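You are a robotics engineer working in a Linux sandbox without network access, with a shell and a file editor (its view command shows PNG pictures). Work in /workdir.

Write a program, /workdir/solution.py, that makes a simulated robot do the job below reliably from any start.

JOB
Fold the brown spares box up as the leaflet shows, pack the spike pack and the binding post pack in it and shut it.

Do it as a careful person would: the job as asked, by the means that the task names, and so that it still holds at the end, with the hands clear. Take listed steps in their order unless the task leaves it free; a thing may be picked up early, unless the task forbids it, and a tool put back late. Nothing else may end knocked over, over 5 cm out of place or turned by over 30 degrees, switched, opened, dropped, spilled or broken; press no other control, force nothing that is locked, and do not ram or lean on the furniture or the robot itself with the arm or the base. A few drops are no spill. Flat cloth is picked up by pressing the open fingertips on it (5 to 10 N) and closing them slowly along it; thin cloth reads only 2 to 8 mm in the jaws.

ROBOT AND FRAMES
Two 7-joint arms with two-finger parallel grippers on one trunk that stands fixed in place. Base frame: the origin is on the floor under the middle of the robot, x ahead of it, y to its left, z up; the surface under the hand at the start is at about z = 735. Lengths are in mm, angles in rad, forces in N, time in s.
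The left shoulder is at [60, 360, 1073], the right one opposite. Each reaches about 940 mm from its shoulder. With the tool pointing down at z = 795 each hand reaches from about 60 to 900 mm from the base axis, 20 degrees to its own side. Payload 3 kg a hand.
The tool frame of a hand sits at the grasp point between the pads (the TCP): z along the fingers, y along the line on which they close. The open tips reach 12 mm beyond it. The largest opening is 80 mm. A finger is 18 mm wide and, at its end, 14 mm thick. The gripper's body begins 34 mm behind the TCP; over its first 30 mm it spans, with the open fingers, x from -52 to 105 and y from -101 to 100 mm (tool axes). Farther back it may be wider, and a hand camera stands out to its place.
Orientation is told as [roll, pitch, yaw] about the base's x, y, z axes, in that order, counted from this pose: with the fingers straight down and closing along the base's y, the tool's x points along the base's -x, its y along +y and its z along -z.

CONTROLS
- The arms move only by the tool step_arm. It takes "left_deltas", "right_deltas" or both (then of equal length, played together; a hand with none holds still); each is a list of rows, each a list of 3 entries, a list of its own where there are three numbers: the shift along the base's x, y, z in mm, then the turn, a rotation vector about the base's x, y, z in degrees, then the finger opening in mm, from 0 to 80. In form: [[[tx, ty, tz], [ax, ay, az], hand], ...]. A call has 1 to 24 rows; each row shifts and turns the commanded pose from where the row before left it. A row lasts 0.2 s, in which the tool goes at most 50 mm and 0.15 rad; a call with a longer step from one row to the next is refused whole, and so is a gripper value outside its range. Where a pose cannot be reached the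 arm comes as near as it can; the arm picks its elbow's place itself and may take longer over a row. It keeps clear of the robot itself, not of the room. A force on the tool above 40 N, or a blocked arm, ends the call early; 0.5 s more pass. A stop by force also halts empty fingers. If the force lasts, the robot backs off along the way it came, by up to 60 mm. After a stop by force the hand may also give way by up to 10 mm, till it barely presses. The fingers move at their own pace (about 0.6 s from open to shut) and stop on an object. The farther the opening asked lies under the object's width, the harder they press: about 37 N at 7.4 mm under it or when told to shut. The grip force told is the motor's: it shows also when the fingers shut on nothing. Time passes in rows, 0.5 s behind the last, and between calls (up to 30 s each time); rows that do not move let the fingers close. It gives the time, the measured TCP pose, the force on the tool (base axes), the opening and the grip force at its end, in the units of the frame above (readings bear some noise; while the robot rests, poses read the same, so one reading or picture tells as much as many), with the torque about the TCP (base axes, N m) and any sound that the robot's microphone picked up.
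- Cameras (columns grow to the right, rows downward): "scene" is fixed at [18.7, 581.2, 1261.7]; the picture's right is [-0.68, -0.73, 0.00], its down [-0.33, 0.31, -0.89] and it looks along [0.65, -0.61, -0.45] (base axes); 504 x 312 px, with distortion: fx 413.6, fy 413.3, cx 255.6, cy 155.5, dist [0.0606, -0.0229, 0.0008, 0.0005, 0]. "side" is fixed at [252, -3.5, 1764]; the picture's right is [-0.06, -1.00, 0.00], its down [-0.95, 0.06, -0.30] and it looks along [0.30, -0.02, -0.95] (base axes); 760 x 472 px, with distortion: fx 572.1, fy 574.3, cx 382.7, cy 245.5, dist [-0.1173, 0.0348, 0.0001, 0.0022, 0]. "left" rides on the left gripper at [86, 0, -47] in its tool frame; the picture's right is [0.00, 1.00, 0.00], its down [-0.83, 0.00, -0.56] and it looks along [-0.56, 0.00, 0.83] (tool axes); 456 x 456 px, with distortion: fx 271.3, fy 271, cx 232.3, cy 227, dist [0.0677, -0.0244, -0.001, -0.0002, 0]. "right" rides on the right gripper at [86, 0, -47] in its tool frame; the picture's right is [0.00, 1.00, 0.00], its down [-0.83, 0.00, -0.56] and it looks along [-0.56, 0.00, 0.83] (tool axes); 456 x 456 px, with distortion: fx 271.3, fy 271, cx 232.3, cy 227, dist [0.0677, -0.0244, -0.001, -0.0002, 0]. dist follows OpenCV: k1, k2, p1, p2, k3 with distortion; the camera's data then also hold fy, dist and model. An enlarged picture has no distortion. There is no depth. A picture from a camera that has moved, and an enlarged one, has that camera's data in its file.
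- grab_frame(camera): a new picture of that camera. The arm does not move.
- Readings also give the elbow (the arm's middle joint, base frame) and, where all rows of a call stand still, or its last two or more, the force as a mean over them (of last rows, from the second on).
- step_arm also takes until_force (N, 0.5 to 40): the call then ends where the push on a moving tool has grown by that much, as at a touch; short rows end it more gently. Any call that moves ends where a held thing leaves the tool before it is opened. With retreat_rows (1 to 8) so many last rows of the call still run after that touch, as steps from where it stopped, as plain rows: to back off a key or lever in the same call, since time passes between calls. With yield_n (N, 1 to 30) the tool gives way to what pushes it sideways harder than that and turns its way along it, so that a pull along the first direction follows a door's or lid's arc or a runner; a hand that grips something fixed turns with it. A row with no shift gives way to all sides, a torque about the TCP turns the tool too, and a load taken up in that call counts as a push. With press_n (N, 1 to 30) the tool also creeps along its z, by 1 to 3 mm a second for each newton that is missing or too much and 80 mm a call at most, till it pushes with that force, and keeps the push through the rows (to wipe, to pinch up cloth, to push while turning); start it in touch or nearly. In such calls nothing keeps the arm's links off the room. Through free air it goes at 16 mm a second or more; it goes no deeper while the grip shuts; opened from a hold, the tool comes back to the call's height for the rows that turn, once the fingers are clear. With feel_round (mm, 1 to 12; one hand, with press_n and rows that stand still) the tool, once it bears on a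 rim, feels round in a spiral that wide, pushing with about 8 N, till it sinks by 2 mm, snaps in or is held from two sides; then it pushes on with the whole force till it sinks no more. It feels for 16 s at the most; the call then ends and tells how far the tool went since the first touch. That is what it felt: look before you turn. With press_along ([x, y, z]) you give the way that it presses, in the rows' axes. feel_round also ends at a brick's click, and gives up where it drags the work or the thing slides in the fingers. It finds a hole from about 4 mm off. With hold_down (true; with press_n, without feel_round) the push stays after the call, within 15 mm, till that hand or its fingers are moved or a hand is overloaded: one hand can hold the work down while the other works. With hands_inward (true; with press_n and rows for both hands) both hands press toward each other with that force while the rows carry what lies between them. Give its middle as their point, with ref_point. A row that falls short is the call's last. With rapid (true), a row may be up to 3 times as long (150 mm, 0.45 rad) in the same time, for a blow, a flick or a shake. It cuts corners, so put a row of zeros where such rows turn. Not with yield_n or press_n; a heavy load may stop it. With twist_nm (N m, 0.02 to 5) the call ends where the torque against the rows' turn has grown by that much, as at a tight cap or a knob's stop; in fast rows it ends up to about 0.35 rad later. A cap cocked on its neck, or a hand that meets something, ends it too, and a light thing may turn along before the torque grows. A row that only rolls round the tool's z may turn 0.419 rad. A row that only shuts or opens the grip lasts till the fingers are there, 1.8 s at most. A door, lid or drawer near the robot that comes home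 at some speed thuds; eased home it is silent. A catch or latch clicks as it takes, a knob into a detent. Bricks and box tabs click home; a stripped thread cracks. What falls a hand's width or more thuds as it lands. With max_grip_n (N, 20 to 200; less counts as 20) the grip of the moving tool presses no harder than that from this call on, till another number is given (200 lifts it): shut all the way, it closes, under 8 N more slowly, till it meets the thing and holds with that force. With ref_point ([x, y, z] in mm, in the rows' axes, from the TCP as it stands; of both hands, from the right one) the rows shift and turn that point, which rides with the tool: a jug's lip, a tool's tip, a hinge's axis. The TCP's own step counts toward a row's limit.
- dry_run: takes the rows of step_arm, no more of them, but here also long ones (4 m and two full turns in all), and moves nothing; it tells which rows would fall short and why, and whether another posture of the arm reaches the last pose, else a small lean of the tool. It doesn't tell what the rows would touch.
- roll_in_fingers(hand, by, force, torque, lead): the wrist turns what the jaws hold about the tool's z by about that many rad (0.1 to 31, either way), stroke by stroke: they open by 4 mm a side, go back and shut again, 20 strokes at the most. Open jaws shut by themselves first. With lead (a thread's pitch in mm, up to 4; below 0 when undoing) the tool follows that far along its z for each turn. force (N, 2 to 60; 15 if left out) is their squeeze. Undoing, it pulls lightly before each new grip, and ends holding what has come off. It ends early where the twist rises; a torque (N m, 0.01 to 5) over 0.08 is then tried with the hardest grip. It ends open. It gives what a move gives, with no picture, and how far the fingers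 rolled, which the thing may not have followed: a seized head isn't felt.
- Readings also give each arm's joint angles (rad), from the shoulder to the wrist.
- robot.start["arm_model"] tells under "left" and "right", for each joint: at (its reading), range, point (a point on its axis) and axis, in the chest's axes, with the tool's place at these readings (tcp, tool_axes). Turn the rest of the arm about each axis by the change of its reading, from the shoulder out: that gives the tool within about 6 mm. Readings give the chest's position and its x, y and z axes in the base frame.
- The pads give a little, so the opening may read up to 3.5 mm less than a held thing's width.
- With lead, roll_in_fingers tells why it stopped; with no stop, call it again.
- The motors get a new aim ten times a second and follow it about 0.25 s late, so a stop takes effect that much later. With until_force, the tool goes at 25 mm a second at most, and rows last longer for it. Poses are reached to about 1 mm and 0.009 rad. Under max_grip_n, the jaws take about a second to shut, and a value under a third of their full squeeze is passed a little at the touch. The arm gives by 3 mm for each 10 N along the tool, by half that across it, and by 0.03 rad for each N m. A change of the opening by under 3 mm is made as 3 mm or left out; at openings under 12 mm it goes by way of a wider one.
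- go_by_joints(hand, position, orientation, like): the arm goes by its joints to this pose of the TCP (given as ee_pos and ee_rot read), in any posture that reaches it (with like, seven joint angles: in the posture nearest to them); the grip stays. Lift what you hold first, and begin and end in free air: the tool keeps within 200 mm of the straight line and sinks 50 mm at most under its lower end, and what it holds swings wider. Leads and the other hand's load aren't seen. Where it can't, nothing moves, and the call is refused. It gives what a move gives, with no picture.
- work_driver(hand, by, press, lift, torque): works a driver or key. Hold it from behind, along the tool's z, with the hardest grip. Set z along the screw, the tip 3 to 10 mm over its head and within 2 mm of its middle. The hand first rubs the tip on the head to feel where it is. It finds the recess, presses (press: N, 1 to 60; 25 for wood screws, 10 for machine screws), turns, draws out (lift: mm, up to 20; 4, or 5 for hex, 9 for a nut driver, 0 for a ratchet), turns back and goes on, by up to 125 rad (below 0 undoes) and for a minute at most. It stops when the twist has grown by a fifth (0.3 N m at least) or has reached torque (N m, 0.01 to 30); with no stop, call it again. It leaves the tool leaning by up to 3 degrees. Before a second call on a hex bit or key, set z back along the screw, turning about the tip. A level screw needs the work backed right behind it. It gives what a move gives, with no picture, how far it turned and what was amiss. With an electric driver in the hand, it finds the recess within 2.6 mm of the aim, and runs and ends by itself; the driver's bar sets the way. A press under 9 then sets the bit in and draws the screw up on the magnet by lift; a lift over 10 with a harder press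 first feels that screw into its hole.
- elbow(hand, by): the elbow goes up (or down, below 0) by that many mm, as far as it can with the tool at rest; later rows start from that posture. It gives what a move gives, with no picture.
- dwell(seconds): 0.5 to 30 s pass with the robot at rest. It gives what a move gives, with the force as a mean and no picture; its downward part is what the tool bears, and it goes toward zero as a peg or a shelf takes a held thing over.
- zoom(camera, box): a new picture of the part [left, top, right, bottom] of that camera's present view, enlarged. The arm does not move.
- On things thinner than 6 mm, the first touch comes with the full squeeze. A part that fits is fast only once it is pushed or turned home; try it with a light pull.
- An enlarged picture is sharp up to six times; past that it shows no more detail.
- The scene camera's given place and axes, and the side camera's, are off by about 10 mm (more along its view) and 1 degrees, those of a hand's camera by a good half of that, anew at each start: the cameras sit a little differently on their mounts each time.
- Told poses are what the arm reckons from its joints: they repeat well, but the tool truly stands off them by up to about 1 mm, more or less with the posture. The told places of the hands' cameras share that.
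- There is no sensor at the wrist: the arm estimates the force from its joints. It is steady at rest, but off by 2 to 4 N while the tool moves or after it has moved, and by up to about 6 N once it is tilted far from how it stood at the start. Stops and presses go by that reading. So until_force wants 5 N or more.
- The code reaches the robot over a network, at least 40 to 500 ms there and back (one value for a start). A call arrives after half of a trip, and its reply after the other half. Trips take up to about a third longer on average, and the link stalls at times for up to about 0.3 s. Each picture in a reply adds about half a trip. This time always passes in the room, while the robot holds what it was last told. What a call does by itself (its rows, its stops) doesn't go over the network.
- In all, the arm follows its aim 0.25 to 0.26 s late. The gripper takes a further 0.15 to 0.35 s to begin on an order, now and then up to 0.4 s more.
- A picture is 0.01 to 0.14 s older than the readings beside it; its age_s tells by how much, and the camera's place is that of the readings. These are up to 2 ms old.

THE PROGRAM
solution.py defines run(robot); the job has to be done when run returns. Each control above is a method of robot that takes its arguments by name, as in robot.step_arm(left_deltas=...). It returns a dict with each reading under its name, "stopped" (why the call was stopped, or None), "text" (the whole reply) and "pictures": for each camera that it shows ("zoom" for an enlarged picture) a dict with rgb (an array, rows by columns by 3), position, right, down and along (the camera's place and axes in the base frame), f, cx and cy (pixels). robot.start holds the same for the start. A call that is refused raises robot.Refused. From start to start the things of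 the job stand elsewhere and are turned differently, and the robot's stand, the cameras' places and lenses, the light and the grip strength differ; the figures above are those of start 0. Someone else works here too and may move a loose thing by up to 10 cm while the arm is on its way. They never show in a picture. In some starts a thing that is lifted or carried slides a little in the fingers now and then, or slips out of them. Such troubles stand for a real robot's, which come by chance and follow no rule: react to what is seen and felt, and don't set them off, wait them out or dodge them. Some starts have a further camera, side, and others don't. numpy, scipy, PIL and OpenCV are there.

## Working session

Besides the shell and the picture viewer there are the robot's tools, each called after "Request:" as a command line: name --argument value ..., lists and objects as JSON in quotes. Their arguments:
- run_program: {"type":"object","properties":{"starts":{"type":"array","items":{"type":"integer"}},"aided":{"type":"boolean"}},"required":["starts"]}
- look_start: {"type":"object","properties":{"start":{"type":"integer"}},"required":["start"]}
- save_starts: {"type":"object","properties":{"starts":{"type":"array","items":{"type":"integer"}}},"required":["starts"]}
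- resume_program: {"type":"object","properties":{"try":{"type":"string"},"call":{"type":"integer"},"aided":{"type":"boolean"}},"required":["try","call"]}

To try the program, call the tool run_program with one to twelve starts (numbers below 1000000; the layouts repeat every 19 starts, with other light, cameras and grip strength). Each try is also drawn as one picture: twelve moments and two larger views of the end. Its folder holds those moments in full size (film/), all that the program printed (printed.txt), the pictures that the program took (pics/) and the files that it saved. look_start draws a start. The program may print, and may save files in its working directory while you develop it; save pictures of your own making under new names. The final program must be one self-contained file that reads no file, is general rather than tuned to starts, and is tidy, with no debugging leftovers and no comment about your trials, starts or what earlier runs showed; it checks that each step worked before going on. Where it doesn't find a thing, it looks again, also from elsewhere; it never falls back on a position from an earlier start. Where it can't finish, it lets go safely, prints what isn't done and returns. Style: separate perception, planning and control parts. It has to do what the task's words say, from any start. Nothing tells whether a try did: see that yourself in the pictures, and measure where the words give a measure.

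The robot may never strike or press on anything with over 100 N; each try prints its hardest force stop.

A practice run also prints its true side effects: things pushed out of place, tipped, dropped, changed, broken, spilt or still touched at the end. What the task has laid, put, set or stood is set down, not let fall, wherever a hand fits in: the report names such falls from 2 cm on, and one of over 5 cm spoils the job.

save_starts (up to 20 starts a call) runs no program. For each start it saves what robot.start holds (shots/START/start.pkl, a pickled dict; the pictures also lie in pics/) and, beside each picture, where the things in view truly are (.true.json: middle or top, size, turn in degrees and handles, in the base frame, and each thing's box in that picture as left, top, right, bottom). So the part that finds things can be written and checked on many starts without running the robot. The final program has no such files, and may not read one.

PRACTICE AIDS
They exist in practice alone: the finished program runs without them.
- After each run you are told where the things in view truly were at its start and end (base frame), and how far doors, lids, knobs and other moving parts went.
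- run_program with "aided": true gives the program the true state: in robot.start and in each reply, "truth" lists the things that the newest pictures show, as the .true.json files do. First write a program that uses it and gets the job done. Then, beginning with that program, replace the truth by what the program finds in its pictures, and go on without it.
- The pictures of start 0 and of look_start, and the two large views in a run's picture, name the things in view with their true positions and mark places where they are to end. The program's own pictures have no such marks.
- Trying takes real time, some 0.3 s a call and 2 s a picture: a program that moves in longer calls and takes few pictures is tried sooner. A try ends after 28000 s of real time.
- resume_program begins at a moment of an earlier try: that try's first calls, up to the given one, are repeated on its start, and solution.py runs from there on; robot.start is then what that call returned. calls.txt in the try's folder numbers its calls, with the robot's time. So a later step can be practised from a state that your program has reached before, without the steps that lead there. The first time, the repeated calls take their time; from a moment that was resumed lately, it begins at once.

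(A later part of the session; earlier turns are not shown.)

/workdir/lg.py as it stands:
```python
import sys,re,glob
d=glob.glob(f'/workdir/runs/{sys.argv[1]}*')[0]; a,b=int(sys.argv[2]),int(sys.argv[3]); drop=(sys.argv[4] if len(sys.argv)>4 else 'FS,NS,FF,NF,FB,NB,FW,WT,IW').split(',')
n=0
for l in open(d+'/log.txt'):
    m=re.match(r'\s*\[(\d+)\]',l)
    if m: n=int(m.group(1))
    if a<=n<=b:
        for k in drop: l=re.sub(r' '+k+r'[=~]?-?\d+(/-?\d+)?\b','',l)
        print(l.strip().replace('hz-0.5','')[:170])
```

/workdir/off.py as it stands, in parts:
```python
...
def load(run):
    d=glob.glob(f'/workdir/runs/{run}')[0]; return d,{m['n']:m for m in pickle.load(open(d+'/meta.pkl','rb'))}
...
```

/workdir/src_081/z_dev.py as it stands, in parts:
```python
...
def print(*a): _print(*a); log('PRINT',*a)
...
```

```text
truly, at the start (base frame, mm): brown spares box middle [587.0, -109.0, 736.0], turned -177.0 degrees; spike pack middle [449.0, 266.0, 746.0], turned 14.0 degrees; brown spares box inside top [587.0, -110.0, 738.0], turned -177.0 degrees; binding post pack middle [653.0, 179.0, 746.0], turned 167.0 degrees; brown spares box left side middle [704.0, -104.0, 736.0], turned to 0.0 degrees (shut 90.0, open 0.0); brown spares box left back ear middle [709.0, -215.0, 736.0], turned to 0.0 degrees (shut 90.0, open 0.0); brown spares box back wall middle [592.0, -221.0, 736.0], turned to -0.0 degrees (shut 90.0, open 0.0); brown spares box left front ear middle [699.0, 9.0, 736.0], turned to -0.0 degrees (shut 90.0, open 0.0); brown spares box front wall middle [582.0, 3.0, 736.0], turned to -0.0 degrees (shut 90.0, open 0.0); brown spares box right side middle [470.0, -114.0, 736.0], turned to 0.0 degrees (shut 90.0, open 0.0); brown spares box left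 lid wing middle [704.0, -326.0, 736.0], turned to 0.0 degrees (shut 90.0, open 0.0); brown spares box lid middle [597.0, -328.0, 736.0], turned to 0.0 degrees (shut 90.0, open 0.0); brown spares box right back ear middle [475.0, -226.0, 736.0], turned to 0.0 degrees (shut 90.0, open 0.0); brown spares box wall top middle [581.0, 32.0, 736.0], turned to -0.0 degrees (shut 90.0, open 0.0); cherry diffuser block middle [655.0, 495.0, 775.0], turned -86.0 degrees; brown spares box inner wall middle [580.0, 61.0, 736.0], turned to -0.0 degrees (shut 90.0, open 0.0)
truly, at the end (base frame, mm): brown spares box middle [558.0, -128.0, 736.0], turned 176.0 degrees; spike pack middle [591.0, -112.0, 749.0], turned -94.0 degrees; brown spares box inside top [558.0, -130.0, 738.0], turned 176.0 degrees; binding post pack middle [525.0, -158.0, 749.0], turned 85.0 degrees; brown spares box right front ear middle [502.0, -41.0, 761.0], turned to 89.6 degrees (shut 90.0, open 0.0); brown spares box wall top middle [563.0, -45.0, 788.0], turned to 87.6 degrees (shut 90.0, open 0.0); brown spares box right side middle [467.0, -122.0, 762.0], turned to 91.5 degrees (shut 90.0, open 0.0); brown spares box front wall middle [564.0, -42.0, 762.0], turned to 89.5 degrees (shut 90.0, open 0.0); brown spares box inner wall middle [563.0, -49.0, 763.0], turned to 91.6 degrees (shut 90.0, open 0.0); brown spares box right lid wing middle [465.0, -230.0, 859.0], turned to 94.5 degrees (shut 90.0, open 0.0); brown spares box left front ear middle [625.0, -49.0, 761.0], turned to 89.6 degrees (shut 90.0, open 0.0); brown spares box right back ear middle [490.0, -208.0, 761.0], turned to 88.7 degrees (shut 90.0, open 0.0); brown spares box lid flap middle [549.0, -256.0, 956.0], turned to 18.4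 degrees (shut 90.0, open 0.0); brown spares box lid middle [549.0, -256.0, 855.0], turned to 40.1 degrees (shut 90.0, open 0.0); brown spares box left side middle [648.0, -134.0, 762.0], turned to 91.5 degrees (shut 90.0, open 0.0); brown spares box back wall middle [551.0, -232.0, 755.0], turned to 46.0 degrees (shut 90.0, open 0.0)
truly, parts that move: brown spares box left side turns from 90 (shut) to 0 (open) degrees: 0 at the start, 0 to 150.8 on the way, 91.5 at the end; brown spares box left back ear turns from 90 (shut) to 0 (open) degrees: 0 at the start, -38.3 to 148.6 on the way, 89.3 at the end; brown spares box back wall turns from 90 (shut) to 0 (open) degrees: -0 at the start, -0.5 to 91.4 on the way, 46 at the end; brown spares box left front ear turns from 90 (shut) to 0 (open) degrees: -0 at the start, -37.9 to 145.1 on the way, 89.6 at the end; brown spares box front wall turns from 90 (shut) to 0 (open) degrees: -0 at the start, -0.1 to 90.6 on the way, 89.5 at the end; brown spares box right side turns from 90 (shut) to 0 (open) degrees: 0 at the start, 0 to 157.3 on the way, 91.5 at the end; brown spares box left lid wing turns from 90 (shut) to 0 (open) degrees: 0 at the start, 0 to 164.9 on the way, 93.3 at the end; brown spares box lid turns from 90 (shut) to 0 (open) degrees: 0 at the start, -1.3 to 73.8 on the way, 40.1 at the end
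shutting the lid: stopped in row 2 (right hand): the force on the tool passed its limit at 42 N (the readings are from after the stop); the commanded pose is now the measured one
shutting the lid: stopped in row 2 (right hand): the force on the tool passed its limit at 42 N (the readings are from after the stop); the commanded pose is now the measured one
shutting the lid: stopped in row 2 (right hand): the force on the tool passed its limit at 42 N (the readings are from after the stop); the commanded pose is now the measured one
shutting the lid: stopped in row 2 (right hand): the force on the tool passed its limit at 44 N (the readings are from after the stop); the commanded pose is now the measured one
shutting the lid: stopped in row 2 (right hand): the force on the tool passed its limit at 42 N (the readings are from after the stop); the commanded pose is now the measured one
shutting the lid: stopped in row 2 (right hand): the force on the tool passed its limit at 42 N (the readings are from after the stop); the commanded pose is now the measured one
FAILED in 9 shut the lid: shutting the lid: no success in 6 tries

start 207: the program ran to its end; ended at 933 s after 431 calls; force stops 1, the hardest at 40 N; side effects: none; picture: runs/082_start207/film.png
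truly, at the start (base frame, mm): brown spares box middle [498.0, -148.0, 736.0], turned 175.0 degrees; spike pack middle [663.0, 117.0, 746.0], turned 39.0 degrees; brown spares box inside top [498.0, -149.0, 738.0], turned 175.0 degrees; binding post pack middle [524.0, 103.0, 746.0], turned -177.0 degrees; brown spares box inner wall middle [512.0, 21.0, 736.0], turned to -0.0 degrees (shut 90.0, open 0.0); brown spares box back wall middle [488.0, -259.0, 736.0], turned to -0.0 degrees (shut 90.0, open 0.0); brown spares box wall top middle [510.0, -7.0, 736.0], turned to -0.0 degrees (shut 90.0, open 0.0); brown spares box lid middle [479.0, -366.0, 736.0], turned to 0.0 degrees (shut 90.0, open 0.0); brown spares box right back ear middle [372.0, -249.0, 736.0], turned to 0.0 degrees (shut 90.0, open 0.0); brown spares box left back ear middle [605.0, -269.0, 736.0], turned to 0.0 degrees (shut 90.0, open 0.0); cherry diffuser block middle [655.0, 395.0, 775.0], turned -86.0 degrees; oak diffuser block middle [530.0, 395.0, 760.0], turned -85.0 degrees; brown spares box front wall middle [507.0, -36.0, 736.0], turned to -0.0 degrees (shut 90.0, open 0.0); brown spares box left front ear middle [624.0, -45.0, 736.0], turned to -0.0 degrees (shut 90.0, open 0.0); brown spares box right lid wing middle [373.0, -360.0, 736.0], turned to 0.0 degrees (shut 90.0, open 0.0); brown spares box left lid wing middle [586.0, -378.0, 736.0], turned to 0.0 degrees (shut 90.0, open 0.0)
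truly, at the end (base frame, mm): brown spares box middle [542.0, -97.0, 736.0], turned 179.0 degrees; spike pack middle [576.0, -76.0, 749.0], turned -91.0 degrees; brown spares box inside top [542.0, -99.0, 738.0], turned 179.0 degrees; binding post pack middle [511.0, -126.0, 749.0], turned 89.0 degrees; brown spares box right front ear middle [481.0, -13.0, 762.0], turned to 89.6 degrees (shut 90.0, open 0.0); brown spares box wall top middle [543.0, -13.0, 788.0], turned to 86.6 degrees (shut 90.0, open 0.0); brown spares box right side middle [451.0, -96.0, 762.0], turned to 89.9 degrees (shut 90.0, open 0.0); brown spares box right lid wing middle [456.0, -100.0, 764.0], turned to 93.6 degrees (shut 90.0, open 0.0); brown spares box front wall middle [543.0, -10.0, 762.0], turned to 89.4 degrees (shut 90.0, open 0.0); brown spares box inner wall middle [543.0, -17.0, 763.0], turned to 92.6 degrees (shut 90.0, open 0.0); brown spares box lid flap middle [543.0, -22.0, 760.0], turned to 85.1 degrees (shut 90.0, open 0.0); brown spares box lid middle [542.0, -104.0, 784.0], turned to 94.6 degrees (shut 90.0, open 0.0); brown spares box left front ear middle [606.0, -15.0, 762.0], turned to 89.6 degrees (shut 90.0, open 0.0); brown spares box right back ear middle [478.0, -179.0, 762.0], turned to 89.5 degrees (shut 90.0, open 0.0); brown spares box back wall middle [541.0, -185.0, 762.0], turned to 87.7 degrees (shut 90.0, open 0.0); brown spares box left lid wing middle [629.0, -103.0, 764.0], turned to 90.7 degrees (shut 90.0, open 0.0)
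truly, parts that move: brown spares box inner wall turns from 90 (shut) to 0 (open) degrees: -0 at the start, -0.4 to 109.7 on the way, 92.6 at the end; brown spares box back wall turns from 90 (shut) to 0 (open) degrees: -0 at the start, -1.1 to 91.1 on the way, 87.7 at the end; brown spares box wall top turns from 90 (shut) to 0 (open) degrees: -0 at the start, -0.4 to 98.1 on the way, 86.6 at the end; brown spares box lid turns from 90 (shut) to 0 (open) degrees: 0 at the start, -1.2 to 94.6 on the way, 94.6 at the end; brown spares box right back ear turns from 90 (shut) to 0 (open) degrees: 0 at the start, -72.9 to 151.4 on the way, 89.5 at the end; brown spares box left back ear turns from 90 (shut) to 0 (open) degrees: 0 at the start, -55.4 to 149.3 on the way, 89.5 at the end; brown spares box front wall turns from 90 (shut) to 0 (open) degrees: -0 at the start, -0.1 to 90.5 on the way, 89.4 at the end; brown spares box left front ear turns from 90 (shut) to 0 (open) degrees: -0 at the start, -55.1 to 144 on the way, 89.6 at the end
laying out: stopped in row 7 (right hand): the force on the tool passed its limit at 40 N (the readings are from after the stop); the commanded pose is now the measured one
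DONE 929.1

start 208: the program ran to its end; ended at 980 s after 488 calls; force stops 1, the hardest at 40 N; side effects: none; picture: runs/082_start208/film.png
truly, at the start (base frame, mm): brown spares box middle [682.0, -202.0, 736.0], turned -176.0 degrees; spike pack middle [712.0, 129.0, 746.0], turned 34.0 degrees; brown spares box inside top [682.0, -204.0, 738.0], turned -176.0 degrees; binding post pack middle [576.0, 70.0, 746.0], turned -38.0 degrees; brown spares box right back ear middle [572.0, -321.0, 736.0], turned to 0.0 degrees (shut 90.0, open 0.0); brown spares box right side middle [565.0, -210.0, 736.0], turned to 0.0 degrees (shut 90.0, open 0.0); brown spares box back wall middle [689.0, -314.0, 736.0], turned to -0.0 degrees (shut 90.0, open 0.0); brown spares box right lid wing middle [589.0, -431.0, 736.0], turned to 0.0 degrees (shut 90.0, open 0.0); brown spares box right front ear middle [557.0, -98.0, 736.0], turned to -0.0 degrees (shut 90.0, open 0.0); brown spares box lid middle [696.0, -421.0, 736.0], turned to 0.0 degrees (shut 90.0, open 0.0); brown spares box inner wall middle [670.0, -33.0, 736.0], turned to -0.0 degrees (shut 90.0, open 0.0); brown spares box front wall middle [674.0, -90.0, 736.0], turned to -0.0 degrees (shut 90.0, open 0.0); brown spares box wall top middle [672.0, -61.0, 736.0], turned to -0.0 degrees (shut 90.0, open 0.0); oak diffuser block middle [630.0, 345.0, 760.0], turned -85.0 degrees; brown spares box left back ear middle [806.0, -306.0, 736.0], turned to 0.0 degrees (shut 90.0, open 0.0); brown spares box left side middle [798.0, -195.0, 736.0], turned to 0.0 degrees (shut 90.0, open 0.0)
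truly, at the end (base frame, mm): brown spares box middle [584.0, -63.0, 736.0], turned 179.0 degrees; spike pack middle [617.0, -43.0, 749.0], turned -91.0 degrees; brown spares box inside top [584.0, -65.0, 738.0], turned 179.0 degrees; binding post pack middle [553.0, -94.0, 749.0], turned -91.0 degrees; brown spares box right front ear middle [523.0, 21.0, 762.0], turned to 89.6 degrees (shut 90.0, open 0.0); brown spares box wall top middle [585.0, 21.0, 788.0], turned to 87.4 degrees (shut 90.0, open 0.0); brown spares box right side middle [493.0, -62.0, 762.0], turned to 89.9 degrees (shut 90.0, open 0.0); brown spares box right lid wing middle [500.0, -66.0, 764.0], turned to 99.2 degrees (shut 90.0, open 0.0); brown spares box front wall middle [585.0, 24.0, 762.0], turned to 89.4 degrees (shut 90.0, open 0.0); brown spares box inner wall middle [585.0, 17.0, 763.0], turned to 91.8 degrees (shut 90.0, open 0.0); brown spares box lid flap middle [585.0, 12.0, 760.0], turned to 85.1 degrees (shut 90.0, open 0.0); brown spares box lid middle [584.0, -70.0, 784.0], turned to 94.6 degrees (shut 90.0, open 0.0); brown spares box left front ear middle [647.0, 20.0, 762.0], turned to 89.6 degrees (shut 90.0, open 0.0); brown spares box right back ear middle [520.0, -145.0, 762.0], turned to 89.5 degrees (shut 90.0, open 0.0); brown spares box back wall middle [583.0, -150.0, 762.0], turned to 87.7 degrees (shut 90.0, open 0.0); brown spares box left lid wing middle [671.0, -68.0, 764.0], turned to 91.1 degrees (shut 90.0, open 0.0)
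truly, parts that move: brown spares box right back ear turns from 90 (shut) to 0 (open) degrees: 0 at the start, -72.5 to 148.8 on the way, 89.5 at the end; brown spares box right side turns from 90 (shut) to 0 (open) degrees: 0 at the start, 0 to 160.5 on the way, 89.9 at the end; brown spares box back wall turns from 90 (shut) to 0 (open) degrees: -0 at the start, -0.7 to 91.3 on the way, 87.7 at the end; brown spares box right lid wing turns from 90 (shut) to 0 (open) degrees: 0 at the start, 0 to 172 on the way, 99.2 at the end; brown spares box right front ear turns from 90 (shut) to 0 (open) degrees: -0 at the start, -72.1 to 143.8 on the way, 89.6 at the end; brown spares box lid turns from 90 (shut) to 0 (open) degrees: 0 at the start, -2.1 to 94.6 on the way, 94.6 at the end; brown spares box inner wall turns from 90 (shut) to 0 (open) degrees: -0 at the start, -1.4 to 109.1 on the way, 91.8 at the end; brown spares box front wall turns from 90 (shut) to 0 (open) degrees: -0 at the start, -0.1 to 90.5 on the way, 89.4 at the end
folding the flap: stopped in row 15 (right hand): the force on the tool passed its limit at 40 N (the readings are from after the stop); the commanded pose is now the measured one
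DONE 977.4

start 195: the program ran to its end; ended at 895 s after 453 calls; force stops 0; side effects: none; picture: runs/082_start195/film.png
truly, at the start (base frame, mm): brown spares box middle [476.0, -204.0, 736.0], turned -170.0 degrees; spike pack middle [511.0, 76.0, 746.0], turned 121.0 degrees; brown spares box inside top [476.0, -205.0, 738.0], turned -170.0 degrees; binding post pack middle [389.0, 77.0, 746.0], turned 69.0 degrees; brown spares box left back ear middle [611.0, -293.0, 736.0], turned to 0.0 degrees (shut 90.0, open 0.0); brown spares box left lid wing middle [621.0, -403.0, 736.0], turned to 0.0 degrees (shut 90.0, open 0.0); brown spares box back wall middle [496.0, -314.0, 736.0], turned to -0.0 degrees (shut 90.0, open 0.0); brown spares box left side middle [591.0, -183.0, 736.0], turned to 0.0 degrees (shut 90.0, open 0.0); brown spares box lid middle [515.0, -419.0, 736.0], turned to 0.0 degrees (shut 90.0, open 0.0); leaflet middle [823.0, -444.0, 868.0], turned -91.0 degrees; leaflet middle [811.0, 0.0, 868.0], turned 90.0 degrees; brown spares box right back ear middle [381.0, -335.0, 736.0], turned to 0.0 degrees (shut 90.0, open 0.0); brown spares box lid flap middle [534.0, -520.0, 736.0], turned to 0.0 degrees (shut 90.0, open 0.0); brown spares box right lid wing middle [411.0, -442.0, 736.0], turned to 0.0 degrees (shut 90.0, open 0.0); brown spares box left front ear middle [571.0, -72.0, 736.0], turned to -0.0 degrees (shut 90.0, open 0.0); brown spares box inner wall middle [445.0, -37.0, 736.0], turned to -0.0 degrees (shut 90.0, open 0.0)
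truly, at the end (base frame, mm): brown spares box middle [487.0, -143.0, 736.0], turned -180.0 degrees; spike pack middle [509.0, 81.0, 746.0], turned -180.0 degrees; brown spares box inside top [487.0, -144.0, 738.0], turned -180.0 degrees; binding post pack middle [389.0, 80.0, 746.0], turned -180.0 degrees; brown spares box lid flap middle [489.0, -429.0, 860.0], turned to 0.8 degrees (shut 90.0, open 0.0); brown spares box lid middle [488.0, -342.0, 807.0], turned to -2.1 degrees (shut 90.0, open 0.0); brown spares box right back ear middle [425.0, -227.0, 762.0], turned to 87.7 degrees (shut 90.0, open 0.0); brown spares box left back ear middle [551.0, -227.0, 762.0], turned to 87.8 degrees (shut 90.0, open 0.0); brown spares box back wall middle [488.0, -251.0, 751.0], turned to 33.2 degrees (shut 90.0, open 0.0); brown spares box right lid wing middle [381.0, -345.0, 808.0], turned to 0.2 degrees (shut 90.0, open 0.0); brown spares box left lid wing middle [595.0, -344.0, 808.0], turned to 0.2 degrees (shut 90.0, open 0.0); brown spares box right side middle [396.0, -143.0, 762.0], turned to 89.8 degrees (shut 90.0, open 0.0); brown spares box wall top middle [487.0, -59.0, 788.0], turned to 87.8 degrees (shut 90.0, open 0.0); brown spares box left side middle [579.0, -142.0, 762.0], turned to 89.7 degrees (shut 90.0, open 0.0); brown spares box inner wall middle [487.0, -63.0, 763.0], turned to 91.4 degrees (shut 90.0, open 0.0); brown spares box front wall middle [487.0, -56.0, 762.0], turned to 89.4 degrees (shut 90.0, open 0.0)
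truly, parts that move: brown spares box left back ear turns from 90 (shut) to 0 (open) degrees: 0 at the start, -64.2 to 148.2 on the way, 87.8 at the end; brown spares box left lid wing turns from 90 (shut) to 0 (open) degrees: 0 at the start, 0 to 0.2 on the way, 0.2 at the end; brown spares box back wall turns from 90 (shut) to 0 (open) degrees: -0 at the start, -0.8 to 91.4 on the way, 33.2 at the end; brown spares box left side turns from 90 (shut) to 0 (open) degrees: 0 at the start, 0 to 158.3 on the way, 89.7 at the end; brown spares box lid turns from 90 (shut) to 0 (open) degrees: 0 at the start, -2.1 to 1.3 on the way, -2.1 at the end; brown spares box right back ear turns from 90 (shut) to 0 (open) degrees: 0 at the start, -73.5 to 148.1 on the way, 87.7 at the end; brown spares box lid flap turns from 90 (shut) to 0 (open) degrees: 0 at the start, 0 to 3.6 on the way, 0.8 at the end; brown spares box right lid wing turns from 90 (shut) to 0 (open) degrees: 0 at the start, 0 to 0.2 on the way, 0.2 at the end
FAILED in 6 fold the flap and the wings: folding the flap: no success in 12 tries

start 205: the program ran to its end; ended at 1343 s after 645 calls; force stops 1, the hardest at 47 N; side effects: none; picture: runs/082_start205/film.png
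truly, at the start (base frame, mm): brown spares box middle [550.0, -196.0, 736.0], turned 175.0 degrees; spike pack middle [649.0, 53.0, 746.0], turned -62.0 degrees; brown spares box inside top [550.0, -198.0, 738.0], turned 175.0 degrees; binding post pack middle [498.0, 145.0, 746.0], turned -2.0 degrees; brown spares box inner wall middle [566.0, -27.0, 736.0], turned to -0.0 degrees (shut 90.0, open 0.0); brown spares box lid middle [529.0, -414.0, 736.0], turned to 0.0 degrees (shut 90.0, open 0.0); brown spares box left lid wing middle [635.0, -428.0, 736.0], turned to 0.0 degrees (shut 90.0, open 0.0); brown spares box back wall middle [539.0, -308.0, 736.0], turned to -0.0 degrees (shut 90.0, open 0.0); brown spares box wall top middle [563.0, -56.0, 736.0], turned to -0.0 degrees (shut 90.0, open 0.0); brown spares box left back ear middle [656.0, -318.0, 736.0], turned to 0.0 degrees (shut 90.0, open 0.0); brown spares box right front ear middle [444.0, -73.0, 736.0], turned to -0.0 degrees (shut 90.0, open 0.0); oak diffuser block middle [480.0, 395.0, 760.0], turned -85.0 degrees; leaflet middle [818.0, -463.0, 868.0], turned -89.0 degrees; brown spares box lid flap middle [520.0, -516.0, 736.0], turned to 0.0 degrees (shut 90.0, open 0.0); cherry diffuser block middle [605.0, 395.0, 775.0], turned -86.0 degrees; brown spares box front wall middle [561.0, -84.0, 736.0], turned to -0.0 degrees (shut 90.0, open 0.0)
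truly, at the end (base frame, mm): brown spares box middle [490.0, -140.0, 736.0], turned 179.0 degrees; spike pack middle [521.0, -120.0, 749.0], turned -92.0 degrees; brown spares box inside top [490.0, -142.0, 738.0], turned 179.0 degrees; binding post pack middle [458.0, -172.0, 749.0], turned -91.0 degrees; brown spares box right front ear middle [430.0, -56.0, 762.0], turned to 89.6 degrees (shut 90.0, open 0.0); brown spares box wall top middle [492.0, -57.0, 788.0], turned to 84.7 degrees (shut 90.0, open 0.0); brown spares box right side middle [399.0, -138.0, 762.0], turned to 89.6 degrees (shut 90.0, open 0.0); brown spares box right lid wing middle [406.0, -143.0, 765.0], turned to 97.8 degrees (shut 90.0, open 0.0); brown spares box front wall middle [492.0, -54.0, 762.0], turned to 89.5 degrees (shut 90.0, open 0.0); brown spares box inner wall middle [492.0, -61.0, 763.0], turned to 94.5 degrees (shut 90.0, open 0.0); brown spares box lid flap middle [492.0, -65.0, 761.0], turned to 85.5 degrees (shut 90.0, open 0.0); brown spares box lid middle [490.0, -148.0, 785.0], turned to 94.2 degrees (shut 90.0, open 0.0); brown spares box left front ear middle [555.0, -59.0, 762.0], turned to 89.6 degrees (shut 90.0, open 0.0); brown spares box back wall middle [488.0, -228.0, 762.0], turned to 87.7 degrees (shut 90.0, open 0.0); brown spares box left lid wing middle [574.0, -147.0, 765.0], turned to 98.3 degrees (shut 90.0, open 0.0); brown spares box left side middle [582.0, -143.0, 762.0], turned to 89.6 degrees (shut 90.0, open 0.0)
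truly, parts that move: brown spares box inner wall turns from 90 (shut) to 0 (open) degrees: -0 at the start, -0.4 to 109.7 on the way, 94.5 at the end; brown spares box lid turns from 90 (shut) to 0 (open) degrees: 0 at the start, -2.2 to 94.2 on the way, 94.2 at the end; brown spares box left lid wing turns from 90 (shut) to 0 (open) degrees: 0 at the start, 0 to 165.3 on the way, 98.3 at the end; brown spares box back wall turns from 90 (shut) to 0 (open) degrees: -0 at the start, -1.1 to 91.4 on the way, 87.7 at the end; brown spares box wall top turns from 90 (shut) to 0 (open) degrees: -0 at the start, -0.4 to 98.5 on the way, 84.7 at the end; brown spares box left back ear turns from 90 (shut) to 0 (open) degrees: 0 at the start, -62.4 to 151.8 on the way, 89.5 at the end; brown spares box right front ear turns from 90 (shut) to 0 (open) degrees: -0 at the start, -71.6 to 143.9 on the way, 89.6 at the end; brown spares box lid flap turns from 90 (shut) to 0 (open) degrees: 0 at the start, 0 to 106.7 on the way, 85.5 at the end
folding the flap: stopped in row 1 (left hand): the force on the tool passed its limit at 47 N (the readings are from after the stop) (forearm on the other arm); the commanded pose is now the measured one
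folding the far wing: stopped in row 4 (right hand): the arm was blocked (forearm on the other arm); the commanded pose is now the measured one
packing the spike pack: the spike pack is not in the fingers
DONE 1339.7

start 191: the program ran to its end; ended at 929 s after 463 calls; force stops 0; side effects: none; picture: runs/082_start191/film.png
truly, at the start (base frame, mm): brown spares box middle [686.0, -162.0, 736.0], turned 163.0 degrees; spike pack middle [844.0, 124.0, 746.0], turned -135.0 degrees; brown spares box inside top [685.0, -163.0, 738.0], turned 163.0 degrees; binding post pack middle [633.0, 112.0, 746.0], turned 3.0 degrees; oak diffuser block middle [680.0, 395.0, 760.0], turned -85.0 degrees; brown spares box right back ear middle [541.0, -234.0, 736.0], turned to 0.0 degrees (shut 90.0, open 0.0); oak diffuser block middle [680.0, 475.0, 780.0], turned -90.0 degrees; brown spares box right lid wing middle [517.0, -343.0, 736.0], turned to 0.0 degrees (shut 90.0, open 0.0); brown spares box right front ear middle [607.0, -20.0, 736.0], turned to -0.0 degrees (shut 90.0, open 0.0); cherry diffuser block middle [805.0, 395.0, 775.0], turned -86.0 degrees; brown spares box right side middle [574.0, -127.0, 736.0], turned to 0.0 degrees (shut 90.0, open 0.0); brown spares box back wall middle [652.0, -269.0, 736.0], turned to -0.0 degrees (shut 90.0, open 0.0); brown spares box lid middle [620.0, -371.0, 736.0], turned to 0.0 degrees (shut 90.0, open 0.0); brown spares box inner wall middle [736.0, 0.0, 736.0], turned to -0.0 degrees (shut 90.0, open 0.0); brown spares box wall top middle [727.0, -27.0, 736.0], turned to -0.0 degrees (shut 90.0, open 0.0); brown spares box lid flap middle [590.0, -469.0, 736.0], turned to 0.0 degrees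 (shut 90.0, open 0.0)
truly, at the end (base frame, mm): brown spares box middle [617.0, -11.0, 736.0], turned -170.0 degrees; spike pack middle [759.0, 178.0, 746.0], turned -180.0 degrees; brown spares box inside top [618.0, -12.0, 738.0], turned -170.0 degrees; binding post pack middle [627.0, 176.0, 746.0], turned 0.0 degrees; brown spares box lid flap middle [659.0, -258.0, 894.0], turned to 54.6 degrees (shut 90.0, open 0.0); brown spares box right lid wing middle [564.0, -201.0, 838.0], turned to 97.1 degrees (shut 90.0, open 0.0); brown spares box lid middle [649.0, -197.0, 821.0], turned to -0.2 degrees (shut 90.0, open 0.0); brown spares box left lid wing middle [754.0, -182.0, 823.0], turned to 0.1 degrees (shut 90.0, open 0.0); brown spares box left back ear middle [694.0, -83.0, 762.0], turned to 89.1 degrees (shut 90.0, open 0.0); brown spares box right back ear middle [569.0, -105.0, 762.0], turned to 87.0 degrees (shut 90.0, open 0.0); brown spares box back wall middle [635.0, -116.0, 753.0], turned to 39.7 degrees (shut 90.0, open 0.0); brown spares box left side middle [708.0, 4.0, 762.0], turned to 89.5 degrees (shut 90.0, open 0.0); brown spares box right side middle [527.0, -26.0, 762.0], turned to 89.1 degrees (shut 90.0, open 0.0); brown spares box wall top middle [604.0, 72.0, 788.0], turned to 87.0 degrees (shut 90.0, open 0.0); brown spares box inner wall middle [604.0, 68.0, 763.0], turned to 92.2 degrees (shut 90.0, open 0.0); brown spares box front wall middle [603.0, 75.0, 762.0], turned to 89.4 degrees (shut 90.0, open 0.0)
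truly, parts that move: brown spares box right back ear turns from 90 (shut) to 0 (open) degrees: 0 at the start, -46.9 to 148.8 on the way, 87 at the end; brown spares box right lid wing turns from 90 (shut) to 0 (open) degrees: 0 at the start, 0 to 166 on the way, 97.1 at the end; brown spares box right front ear turns from 90 (shut) to 0 (open) degrees: -0 at the start, -46.5 to 144.4 on the way, 89.6 at the end; brown spares box right side turns from 90 (shut) to 0 (open) degrees: 0 at the start, 0 to 153.1 on the way, 89.1 at the end; brown spares box back wall turns from 90 (shut) to 0 (open) degrees: -0 at the start, -0.3 to 91.2 on the way, 39.7 at the end; brown spares box lid turns from 90 (shut) to 0 (open) degrees: 0 at the start, -0.2 to 5.2 on the way, -0.2 at the end; brown spares box inner wall turns from 90 (shut) to 0 (open) degrees: -0 at the start, -1.4 to 110.3 on the way, 92.2 at the end; brown spares box wall top turns from 90 (shut) to 0 (open) degrees: -0 at the start, -0.4 to 98 on the way, 87 at the end
FAILED in 6 fold the flap and the wings: folding the far wing: no success in 12 tries

start 199: the program ran to its end; ended at 879 s after 419 calls; force stops 1, the hardest at 40 N; side effects: none; picture: runs/082_start199/film.png
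truly, at the start (base frame, mm): brown spares box middle [496.0, -193.0, 736.0], turned -169.0 degrees; spike pack middle [636.0, 62.0, 746.0], turned -97.0 degrees; brown spares box inside top [496.0, -195.0, 738.0], turned -169.0 degrees; binding post pack middle [552.0, 176.0, 746.0], turned 32.0 degrees; brown spares box left back ear middle [631.0, -282.0, 736.0], turned to 0.0 degrees (shut 90.0, open 0.0); brown spares box left lid wing middle [641.0, -392.0, 736.0], turned to 0.0 degrees (shut 90.0, open 0.0); brown spares box back wall middle [516.0, -304.0, 736.0], turned to -0.0 degrees (shut 90.0, open 0.0); brown spares box lid middle [536.0, -409.0, 736.0], turned to 0.0 degrees (shut 90.0, open 0.0); brown spares box left side middle [611.0, -172.0, 736.0], turned to 0.0 degrees (shut 90.0, open 0.0); brown spares box lid flap middle [555.0, -509.0, 736.0], turned to 0.0 degrees (shut 90.0, open 0.0); brown spares box right back ear middle [401.0, -325.0, 736.0], turned to 0.0 degrees (shut 90.0, open 0.0); leaflet middle [858.0, -453.0, 868.0], turned -95.0 degrees; brown spares box right lid wing middle [431.0, -432.0, 736.0], turned to 0.0 degrees (shut 90.0, open 0.0); brown spares box left front ear middle [590.0, -61.0, 736.0], turned to -0.0 degrees (shut 90.0, open 0.0); brown spares box inner wall middle [464.0, -27.0, 736.0], turned to -0.0 degrees (shut 90.0, open 0.0); brown spares box wall top middle [470.0, -54.0, 736.0], turned to -0.0 degrees (shut 90.0, open 0.0)
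truly, at the end (base frame, mm): brown spares box middle [540.0, -94.0, 736.0], turned 179.0 degrees; spike pack middle [574.0, -74.0, 749.0], turned -91.0 degrees; brown spares box inside top [540.0, -95.0, 738.0], turned 179.0 degrees; binding post pack middle [509.0, -123.0, 749.0], turned -91.0 degrees; brown spares box right front ear middle [480.0, -9.0, 762.0], turned to 89.6 degrees (shut 90.0, open 0.0); brown spares box wall top middle [542.0, -10.0, 788.0], turned to 86.4 degrees (shut 90.0, open 0.0); brown spares box right side middle [449.0, -92.0, 762.0], turned to 89.9 degrees (shut 90.0, open 0.0); brown spares box right lid wing middle [455.0, -97.0, 764.0], turned to 96.0 degrees (shut 90.0, open 0.0); brown spares box front wall middle [542.0, -7.0, 762.0], turned to 89.4 degrees (shut 90.0, open 0.0); brown spares box inner wall middle [542.0, -14.0, 763.0], turned to 92.8 degrees (shut 90.0, open 0.0); brown spares box lid flap middle [542.0, -18.0, 760.0], turned to 85.1 degrees (shut 90.0, open 0.0); brown spares box lid middle [540.0, -101.0, 784.0], turned to 94.6 degrees (shut 90.0, open 0.0); brown spares box left front ear middle [604.0, -11.0, 762.0], turned to 89.6 degrees (shut 90.0, open 0.0); brown spares box right back ear middle [476.0, -176.0, 762.0], turned to 89.5 degrees (shut 90.0, open 0.0); brown spares box back wall middle [539.0, -181.0, 762.0], turned to 87.7 degrees (shut 90.0, open 0.0); brown spares box left lid wing middle [626.0, -99.0, 764.0], turned to 94.4 degrees (shut 90.0, open 0.0)
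truly, parts that move: brown spares box left back ear turns from 90 (shut) to 0 (open) degrees: 0 at the start, -65.4 to 148.7 on the way, 89.5 at the end; brown spares box left lid wing turns from 90 (shut) to 0 (open) degrees: 0 at the start, 0 to 164.4 on the way, 94.4 at the end; brown spares box back wall turns from 90 (shut) to 0 (open) degrees: -0 at the start, -1.2 to 91 on the way, 87.7 at the end; brown spares box lid turns from 90 (shut) to 0 (open) degrees: 0 at the start, -0.9 to 94.6 on the way, 94.6 at the end; brown spares box left side turns from 90 (shut) to 0 (open) degrees: 0 at the start, 0 to 158.8 on the way, 89.8 at the end; brown spares box lid flap turns from 90 (shut) to 0 (open) degrees: 0 at the start, 0 to 107.4 on the way, 85.1 at the end; brown spares box right back ear turns from 90 (shut) to 0 (open) degrees: 0 at the start, -68.4 to 150.8 on the way, 89.5 at the end; brown spares box right lid wing turns from 90 (shut) to 0 (open) degrees: 0 at the start, 0 to 165.1 on the way, 96 at the end
folding the far side: stopped in row 13 (right hand): the force on the tool passed its limit at 40 N (the readings are from after the stop); the commanded pose is now the measured one
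DONE 876.5
```

```bash
cd /workdir; for s in 195; do n=$(grep '==== 5' runs/082_start$s/log.txt | awk '{print $NF}'); python3 lg.py 082_start$s $n $((n+50)); done
```

```text
[246] 522s R(-92,-58,89.9) F-1,-1,-1 w27 g0 | | box 490 -203 3.1
[246] end of step at 489 -204 3.0 err -0.8 -0.7 -0.1 q
==== 5 fold the back wall up call 246
[247] 524s R(-92,-58,90.1) F-1,-1,-0 w51 g0 | | box 490 -203 3.1
[248] 525s R(-92,-58,91.0) F-1,-1,-0 w51 g0 | | box 490 -203 3.1
[249] 526s R(-92,-58,150.9) F-1,-1,-1 w51 g0 | | box 490 -203 3.1
[250] 528s L(-0,288,249.3) F-1,0,-2 w80 g0 | | box 490 -203 3.1
[251] 531s R(-0,82,259.9) F-0,-1,-2 w44 g0 | | box 490 -203 3.2
[252] 533s R(-1,82,119.2) F1,-0,0 w44 g0 | | box 490 -203 3.1
[253] 535s L(-0,289,249.5) F-2,-0,-2 w80 g0 R(-0,82,119.2) F0,-1,-0 w44 g0 | | box 490 -203 3.1
!! right hand out of reach, approached as far as the arm can: row 1
[254] LOOK r at 489 -204 2.9 err -1.0 -1.6 -0.1 q 0.98
[255] 536s R(-1,81,65.0) F0,-1,1 w44 g0 | | box 490 -203 3.1
[256] 539s R(-1,82,20.2) F-0,-1,1 w44 g0 | | box 490 -203 3.1
[257] 541s R(-1,82,20.3) F-0,-1,1 w16 g0 | | box 490 -203 3.1
[258] 542s R(-1,83,20.3) F-0,-1,1 w9 g20 | | box 490 -204 2.8
[259] 545s R(-1,83,20.2) F1,-1,-0 w9 g20 | | box 488 -145 -0.2
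[260] 551s R(-1,-44,168.1) F-4,-1,2 w10 g21 | BW=68 | box 489 -154 0.3 z82 hz1.5
[261] 553s R(-1,-99,172.2) F-2,-3,5 w10 g20 | BW=88 | box 489 -153 0.1 z87 
[262] 556s L(-1,-113,250.6) F-1,1,1 w80 g0 | BW=88 | box 490 -152 -0.2 z87 
[263] 557s L(-1,-114,187.7) F0,-2,-0 w80 g0 | BW=88 | box 490 -152 -0.2 z87 
[264] 560s L(-1,-114,180.8) F1,1,27 w79 g0 | BW=88 | box 490 -152 -0.2 z87 
[265] 561s L(-1,-114,180.8) F1,1,24 w79 g0 | BW=88 | box 490 -152 -0.2 z87 
[266] 564s R(-1,-100,171.9) F-3,-2,-1 w33 g0 | BW=88 | box 490 -152 -0.2 z87 
[267] 566s R(-1,-180,172.1) F-3,-1,0 w33 g0 | BW=88 | box 490 -152 -0.2 z87 
[268] 569s R(-2,-315,129.7) F1,1,-0 w57 g0 | BW=88 | box 488 -152 0.3 z87 
[269] LOOK r at 487 -154 0.3 err -1.6 -1.7 0.0 q 0.91 0.91 BW90/88 FL0/0 TILT90
[269] end of step at 487 -154 0.3 err -1.6 -1.7 0.0 q  BW90/88 FL0/0 TILT90
==== 6 fold the flap and the wings call 269
[270] 571s R(-1,-323,99.9) F1,-1,2 w57 g0 | BW=88 | box 489 -152 0.1 z87 
[271] 573s L(-2,-115,180.7) F0,-2,22 w79 g0 R(-1,-324,100.0) F0,-2,0 w57 g0 | BW=88 | box 489 -152 0.1 z87 
[272] LOOK r at 486 -154 0.4 err -2.3 -2.1 0.2 q 0.92 BW90/88 FL-0/0 TILT90
[273] 575s R(-1,-321,8.5) F1,-2,1 w57 g0 | BW=88 | box 489 -152 0.1 z87 
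[274] 576s R(-1,-316,2.6) F0,-3,-1 w57 g0 | BW=88 | box 489 -152 0.1 z87 
[275] 578s R(-1,-315,1.7) F2,-10,14 w57 g0 | BW=88 | box 489 -152 0.1 z87 
[276] 584s R(-1,-315,1.7) F2,-10,14 w57 g12 | BW=88 | box 488 -151 0.3 z87 
[277] 587s R(-1,-316,3.1) F1,-10,13 w56 g12 | BW=88 FL=3 | box 488 -151 0.3 z87 
[278] 590s R(-0,-330,8.2) F0,-0,-0 w52 g0 | BW=89 | box 489 -150 0.0 z87 
[279] 592s R(-0,-330,8.4) F0,-0,-0 w71 g0 | BW=89 | box 489 -150 0.0 z87 
[280] 593s R(0,-329,59.1) F-1,-1,-2 w57 g0 | BW=89 | box 489 -150 0.0 z87 
[281] LOOK r at 487 -152 0.3 err -2.0 -2.4 0.3 q 0.98 BW90/89 FL1/1 TILT90
[282] 595s R(-1,-330,110.4) F-0,-1,-2 w57 g0 | BW=89 | box 489 -150 0.0 z87 
[283] 596s R(-0,-324,129.3) F-0,-1,-0 w57 g0 | BW=89 | box 489 -150 0.0 z87 
[284] LOOK r at 487 -152 0.3 err -2.5 -1.9 0.3 q 0.94 0.94 BW90/89 FL1/1 TILT90
[285] 597s R(-1,-323,100.3) F-0,-2,1 w57 g0 | BW=89 | box 489 -150 0.0 z87 
[286] 599s L(-2,-117,180.6) F-0,-3,22 w79 g0 R(0,-323,100.3) F0,-1,-0 w57 g0 | BW=89 | box 489 -150 0.0 z87 
!! right hand out of reach, approached as far as the arm can: row 1
[287] LOOK r at 486 -151 0.4 err -2.8 -1.9 0.4 q 0.94 BW90/89 FL1/1 TILT90
[288] 601s R(-1,-321,9.1) F0,-1,-1 w57 g0 | BW=89 | box 489 -150 0.0 z87 
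[289] 603s R(-1,-316,2.1) F-0,-5,2 w58 g0 | BW=89 | box 489 -149 0.1 z87 
[290] 604s R(-1,-315,1.8) F5,-10,16 w58 g0 | BW=89 | box 489 -149 0.1 z87 
[291] 610s R(-1,-315,1.8) F2,-10,17 w57 g12 | BW=89 | box 489 -149 0.1 z87 
[292] 614s R(-1,-315,3.0) F2,-11,15 w57 g12 | BW=89 FL=4 | box 489 -149 0.1 z87 
[293] 616s R(-0,-329,7.2) F-0,0,0 w51 g0 | BW=90 | box 488 -148 0.1 z87 
[294] 617s R(-1,-329,7.4) F-0,0,0 w71 g0 | BW=90 | box 488 -147 0.3 z87 
[295] 619s R(-2,-329,57.6) F-0,0,-1 w57 g0 | BW=90 | box 488 -147 0.3 z87 
[296] LOOK r at 486 -150 0.3 err -1.8 -2.3 0.1 q 0.99 BW90/90 FL1/1 TILT90
```

```bash
cd /workdir && grep -E '^(26[89]|27[0-9]|28[5-9]|29[0-3]) ' runs/082_start195/joints.txt | sed 's/^\([0-9]*\) l.* r\[/\1 r[/' ; awk '/^==== 276/,/^==== 278/' runs/082_start195/texts.txt | grep -v -E 'left_|chest' | cut -c1-300; python3 - <<'E'
import pickle
s=pickle.load(open('/workdir/shots/0/start.pkl','rb'))
for j in s['arm_model']['right']['joints'] if 'joints' in s['arm_model']['right'] else [s['arm_model']['right']]: print(j)
E
```

```text
268 r[211.0, -91.0, 1182.1][-1.812, -1.211, 1.606, 2.477, 1.368, 1.267, -1.1]
270 r[227.0, -101.1, 1181.8][-1.874, -1.187, 1.696, 2.457, 1.405, 1.203, -1.141]
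271 r[215.8, -233.9, 1331.2][-2.065, -0.532, 1.92, 2.513, 0.906, 0.648, -0.902]
273 r[281.1, -233.8, 1277.9][-2.379, -0.709, 2.292, 2.416, 1.248, 0.581, -1.147]
274 r[283.0, -231.8, 1273.9][-2.381, -0.721, 2.309, 2.41, 1.272, 0.576, -1.152]
275 r[284.0, -232.9, 1275.0][-2.389, -0.716, 2.323, 2.412, 1.271, 0.559, -1.148]
276 r[283.1, -233.0, 1275.2][-2.389, -0.716, 2.323, 2.412, 1.271, 0.56, -1.148]
277 r[281.1, -225.9, 1272.9][-2.358, -0.724, 2.313, 2.419, 1.26, 0.534, -1.119]
278 r[282.1, -228.0, 1271.9][-2.361, -0.731, 2.285, 2.416, 1.236, 0.548, -1.119]
279 r[282.0, -228.0, 1273.0][-2.36, -0.73, 2.285, 2.416, 1.236, 0.546, -1.121]
285 r[211.0, -257.1, 1343.1][-2.115, -0.452, 1.969, 2.529, 0.81, 0.59, -0.836]
286 r[196.9, -338.9, 1368.9][-2.552, -0.218, 2.353, 2.573, 0.365, 0.445, -0.525]
288 r[280.0, -286.1, 1302.8][-2.604, -0.571, 2.505, 2.443, 1.049, 0.426, -1.03]
289 r[283.9, -255.1, 1287.0][-2.477, -0.654, 2.405, 2.421, 1.187, 0.497, -1.108]
290 r[283.1, -243.0, 1280.9][-2.424, -0.686, 2.361, 2.417, 1.241, 0.525, -1.136]
291 r[282.8, -242.0, 1279.8][-2.423, -0.688, 2.36, 2.417, 1.236, 0.531, -1.129]
292 r[281.0, -234.9, 1279.0][-2.395, -0.695, 2.351, 2.424, 1.229, 0.504, -1.105]
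293 r[282.3, -237.0, 1279.1][-2.398, -0.7, 2.325, 2.421, 1.208, 0.517, -1.107]
==== 276
clock: 583.7
right_ee_pos: [488.3, -467.1, 748.7]
right_ee_rot: [0.033, -0.007, 0.005]
right_force: [2.1, -10.2, 13.8]
right_mean force: [2.1, -10.26, 13.79]
right_torque: [0.55, -0.19, 0.05]
right_opening: 56.6
right_grasp_force: 11.6
right_joint angles: [-2.389, -0.716, 2.323, 2.412, 1.271, 0.56, -1.148]
right_elbow: [283.1, -233.0, 1275.2]
right joints allow a turn about the tool's z of: [3.142, -2.618]
==== 277
clock: 587.4
right_ee_pos: [488.5, -466.9, 750.1]
right_ee_rot: [-0.004, -0.005, 0.005]
right_force: [1.5, -9.7, 13.3]
right_mean force: [1.46, -9.74, 13.33]
right_torque: [0.51, -0.17, 0.09]
right_opening: 56.4
right_grasp_force: 11.6
right_joint angles: [-2.358, -0.724, 2.313, 2.419, 1.26, 0.534, -1.119]
right_elbow: [281.1, -225.9, 1272.9]
right joints allow a turn about the tool's z of: [0.698, -1.396]
==== 278
{'at': [0.18029, -0.21485, 0.1213, 2.37871, 0.03124, 0.97564, 0.28135], 'range': [[-2.86234, 2.86234], [-1.72788, 1.72788], [-2.86234, 2.86234], [0.10472, 3.03687], [-2.86234, 2.86234], [-0.57596, 3.12414], [-3.64774, 2.07694]], 'point': [[60.0, -360.0, 0.0], [60.0, -360.0, 0.0], [-6.3, -372.1, 308.7], [70.7, -347.9, 326.2], [419.9, -244.3, 179.4], [419.9, -244.3, 179.4], [504.5, -219.8, 72.5]], 'axis': [[0.0, 0.0, 1.0], [-0.1793, 0.9838, 0.0], [-0.2097, -0.0382, 0.977], [-0.2943, 0.9554, -0.0258], [0.7959, 0.23, -0.5601], [-0.2776, 0.9607, 0.0001], [0.0006, 0.0003, -1.0]], 'slides': [False, False, False, False, False, False, False], 'tcp': [504.6, -219.8, -27.5], 'tool_axes': [[-1.0, 0.0001, -0.0006], [0.0001, 1.0, 0.0003], [0.0006, 0.0003, -1.0]]}
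```

```bash
cd /workdir && awk '/^==== 277/,/^==== 278/' runs/082_start195/texts.txt | cut -c1-400; grep -h -v -E '^(left|right)_|^chest|^clock|^====|joints allow' runs/082_start195/texts.txt | sed 's/[0-9]\+/N/g' | sort | uniq -c | sort -rn | head; grep -E '^(2[456][0-9]) ' runs/082_start195/joints.txt | sed 's/^\([0-9]*\) l.* r\[/\1 r[/'
```

```text
==== 277
clock: 587.4
left_ee_pos: [487.3, -260.0, 926.0]
left_ee_rot: [0.002, -0.543, -1.565]
left_force: [0.1, -2.9, 22.4]
left_mean force: [0.06, -2.92, 22.43]
left_torque: [0.15, -0.17, 0.04]
left_opening: 79.4
left_grasp_force: 0.1
left_joint angles: [0.023, 1.131, 1.148, 1.628, -1.026, 0.627, -0.164]
left_elbow: [359.2, 278.1, 1177.0]
right_ee_pos: [488.5, -466.9, 750.1]
right_ee_rot: [-0.004, -0.005, 0.005]
right_force: [1.5, -9.7, 13.3]
right_mean force: [1.46, -9.74, 13.33]
right_torque: [0.51, -0.17, 0.09]
right_opening: 56.4
right_grasp_force: 11.6
right_joint angles: [-2.358, -0.724, 2.313, 2.419, 1.26, 0.534, -1.119]
right_elbow: [281.1, -225.9, 1272.9]
right joints allow a turn about the tool's z of: [0.698, -1.396]
chest position: [-0.5, -0.0, 1073.2]
chest axes: [[1.0, 0.0, 0.0005], [0.0, 1.0, -0.0002], [-0.0005, 0.0002, 1.0]]
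==== 278
     12 right hand out of reach, approached as far as the arm can: row N
      1 the right forearm leant on something, up to N N
      1 stopped in row N (left hand): the force on the tool changed by as much as was asked; the commanded pose now lies on the row's line, as far along as the tool got
      1 heard: click, click
240 r[233.0, -406.0, 1346.0][-0.597, 0.375, 0.801, 2.793, 0.693, 0.061, -2.152]
241 r[233.0, -406.0, 1346.0][-0.597, 0.375, 0.801, 2.793, 0.693, 0.061, -2.152]
242 r[233.0, -406.0, 1346.0][-0.597, 0.375, 0.801, 2.793, 0.693, 0.061, -2.152]
243 r[233.0, -406.0, 1346.0][-0.597, 0.375, 0.801, 2.793, 0.691, 0.061, -2.152]
245 r[232.9, -407.9, 1345.9][-0.611, 0.377, 0.81, 2.793, 0.695, 0.061, -2.157]
246 r[141.0, -339.9, 1389.1][-0.773, 0.005, 1.037, 2.822, 0.899, 0.386, -2.21]
247 r[141.0, -339.9, 1389.1][-0.773, 0.007, 1.035, 2.822, 0.895, 0.387, -2.21]
248 r[140.0, -338.0, 1389.0][-0.773, 0.0, 1.037, 2.822, 0.901, 0.393, -2.211]
249 r[52.0, -268.0, 1386.2][-0.684, -0.356, 0.939, 2.82, 0.974, 0.738, -2.199]
250 r[53.1, -268.0, 1386.2][-0.684, -0.354, 0.939, 2.819, 0.974, 0.738, -2.201]
251 r[18.0, -137.0, 1308.0][-1.018, -0.78, 1.391, 2.297, 0.846, 1.183, -0.141]
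252 r[64.2, -105.1, 1277.1][-1.265, -0.806, 1.815, 2.353, 1.08, 0.911, -0.267]
253 r[156.0, -245.1, 1362.9][-1.911, -0.25, 2.457, 2.433, 0.298, 0.534, 0.241]
255 r[173.9, -199.9, 1333.9][-1.944, -0.421, 2.529, 2.402, 0.581, 0.457, 0.042]
256 r[184.1, -162.0, 1300.8][-1.934, -0.574, 2.559, 2.347, 0.822, 0.419, -0.117]
257 r[184.1, -162.0, 1300.8][-1.934, -0.574, 2.559, 2.347, 0.822, 0.419, -0.117]
258 r[183.8, -160.9, 1301.1][-1.932, -0.574, 2.559, 2.347, 0.82, 0.419, -0.117]
259 r[170.0, -137.3, 1285.0][-1.84, -0.644, 2.532, 2.234, 0.803, 0.49, 0.058]
260 r[217.0, -294.1, 1351.0][-2.381, -0.346, 2.314, 2.468, 1.513, 1.524, -1.143]
261 r[291.0, -280.0, 1289.0][-2.548, -0.663, 2.267, 2.353, 1.566, 2.086, -1.286]
262 r[290.0, -280.1, 1290.0][-2.545, -0.66, 2.265, 2.356, 1.567, 2.08, -1.286]
263 r[290.0, -280.1, 1290.0][-2.545, -0.66, 2.264, 2.356, 1.567, 2.079, -1.286]
264 r[290.9, -279.9, 1289.0][-2.548, -0.663, 2.265, 2.353, 1.567, 2.082, -1.288]
265 r[291.2, -280.2, 1290.1][-2.546, -0.663, 2.265, 2.354, 1.567, 2.082, -1.286]
266 r[293.2, -277.0, 1287.0][-2.536, -0.677, 2.255, 2.353, 1.578, 2.101, -1.292]
267 r[324.0, -296.2, 1254.0][-2.649, -0.822, 2.162, 2.241, 1.482, 2.278, -1.346]
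268 r[211.0, -91.0, 1182.1][-1.812, -1.211, 1.606, 2.477, 1.368, 1.267, -1.1]
```

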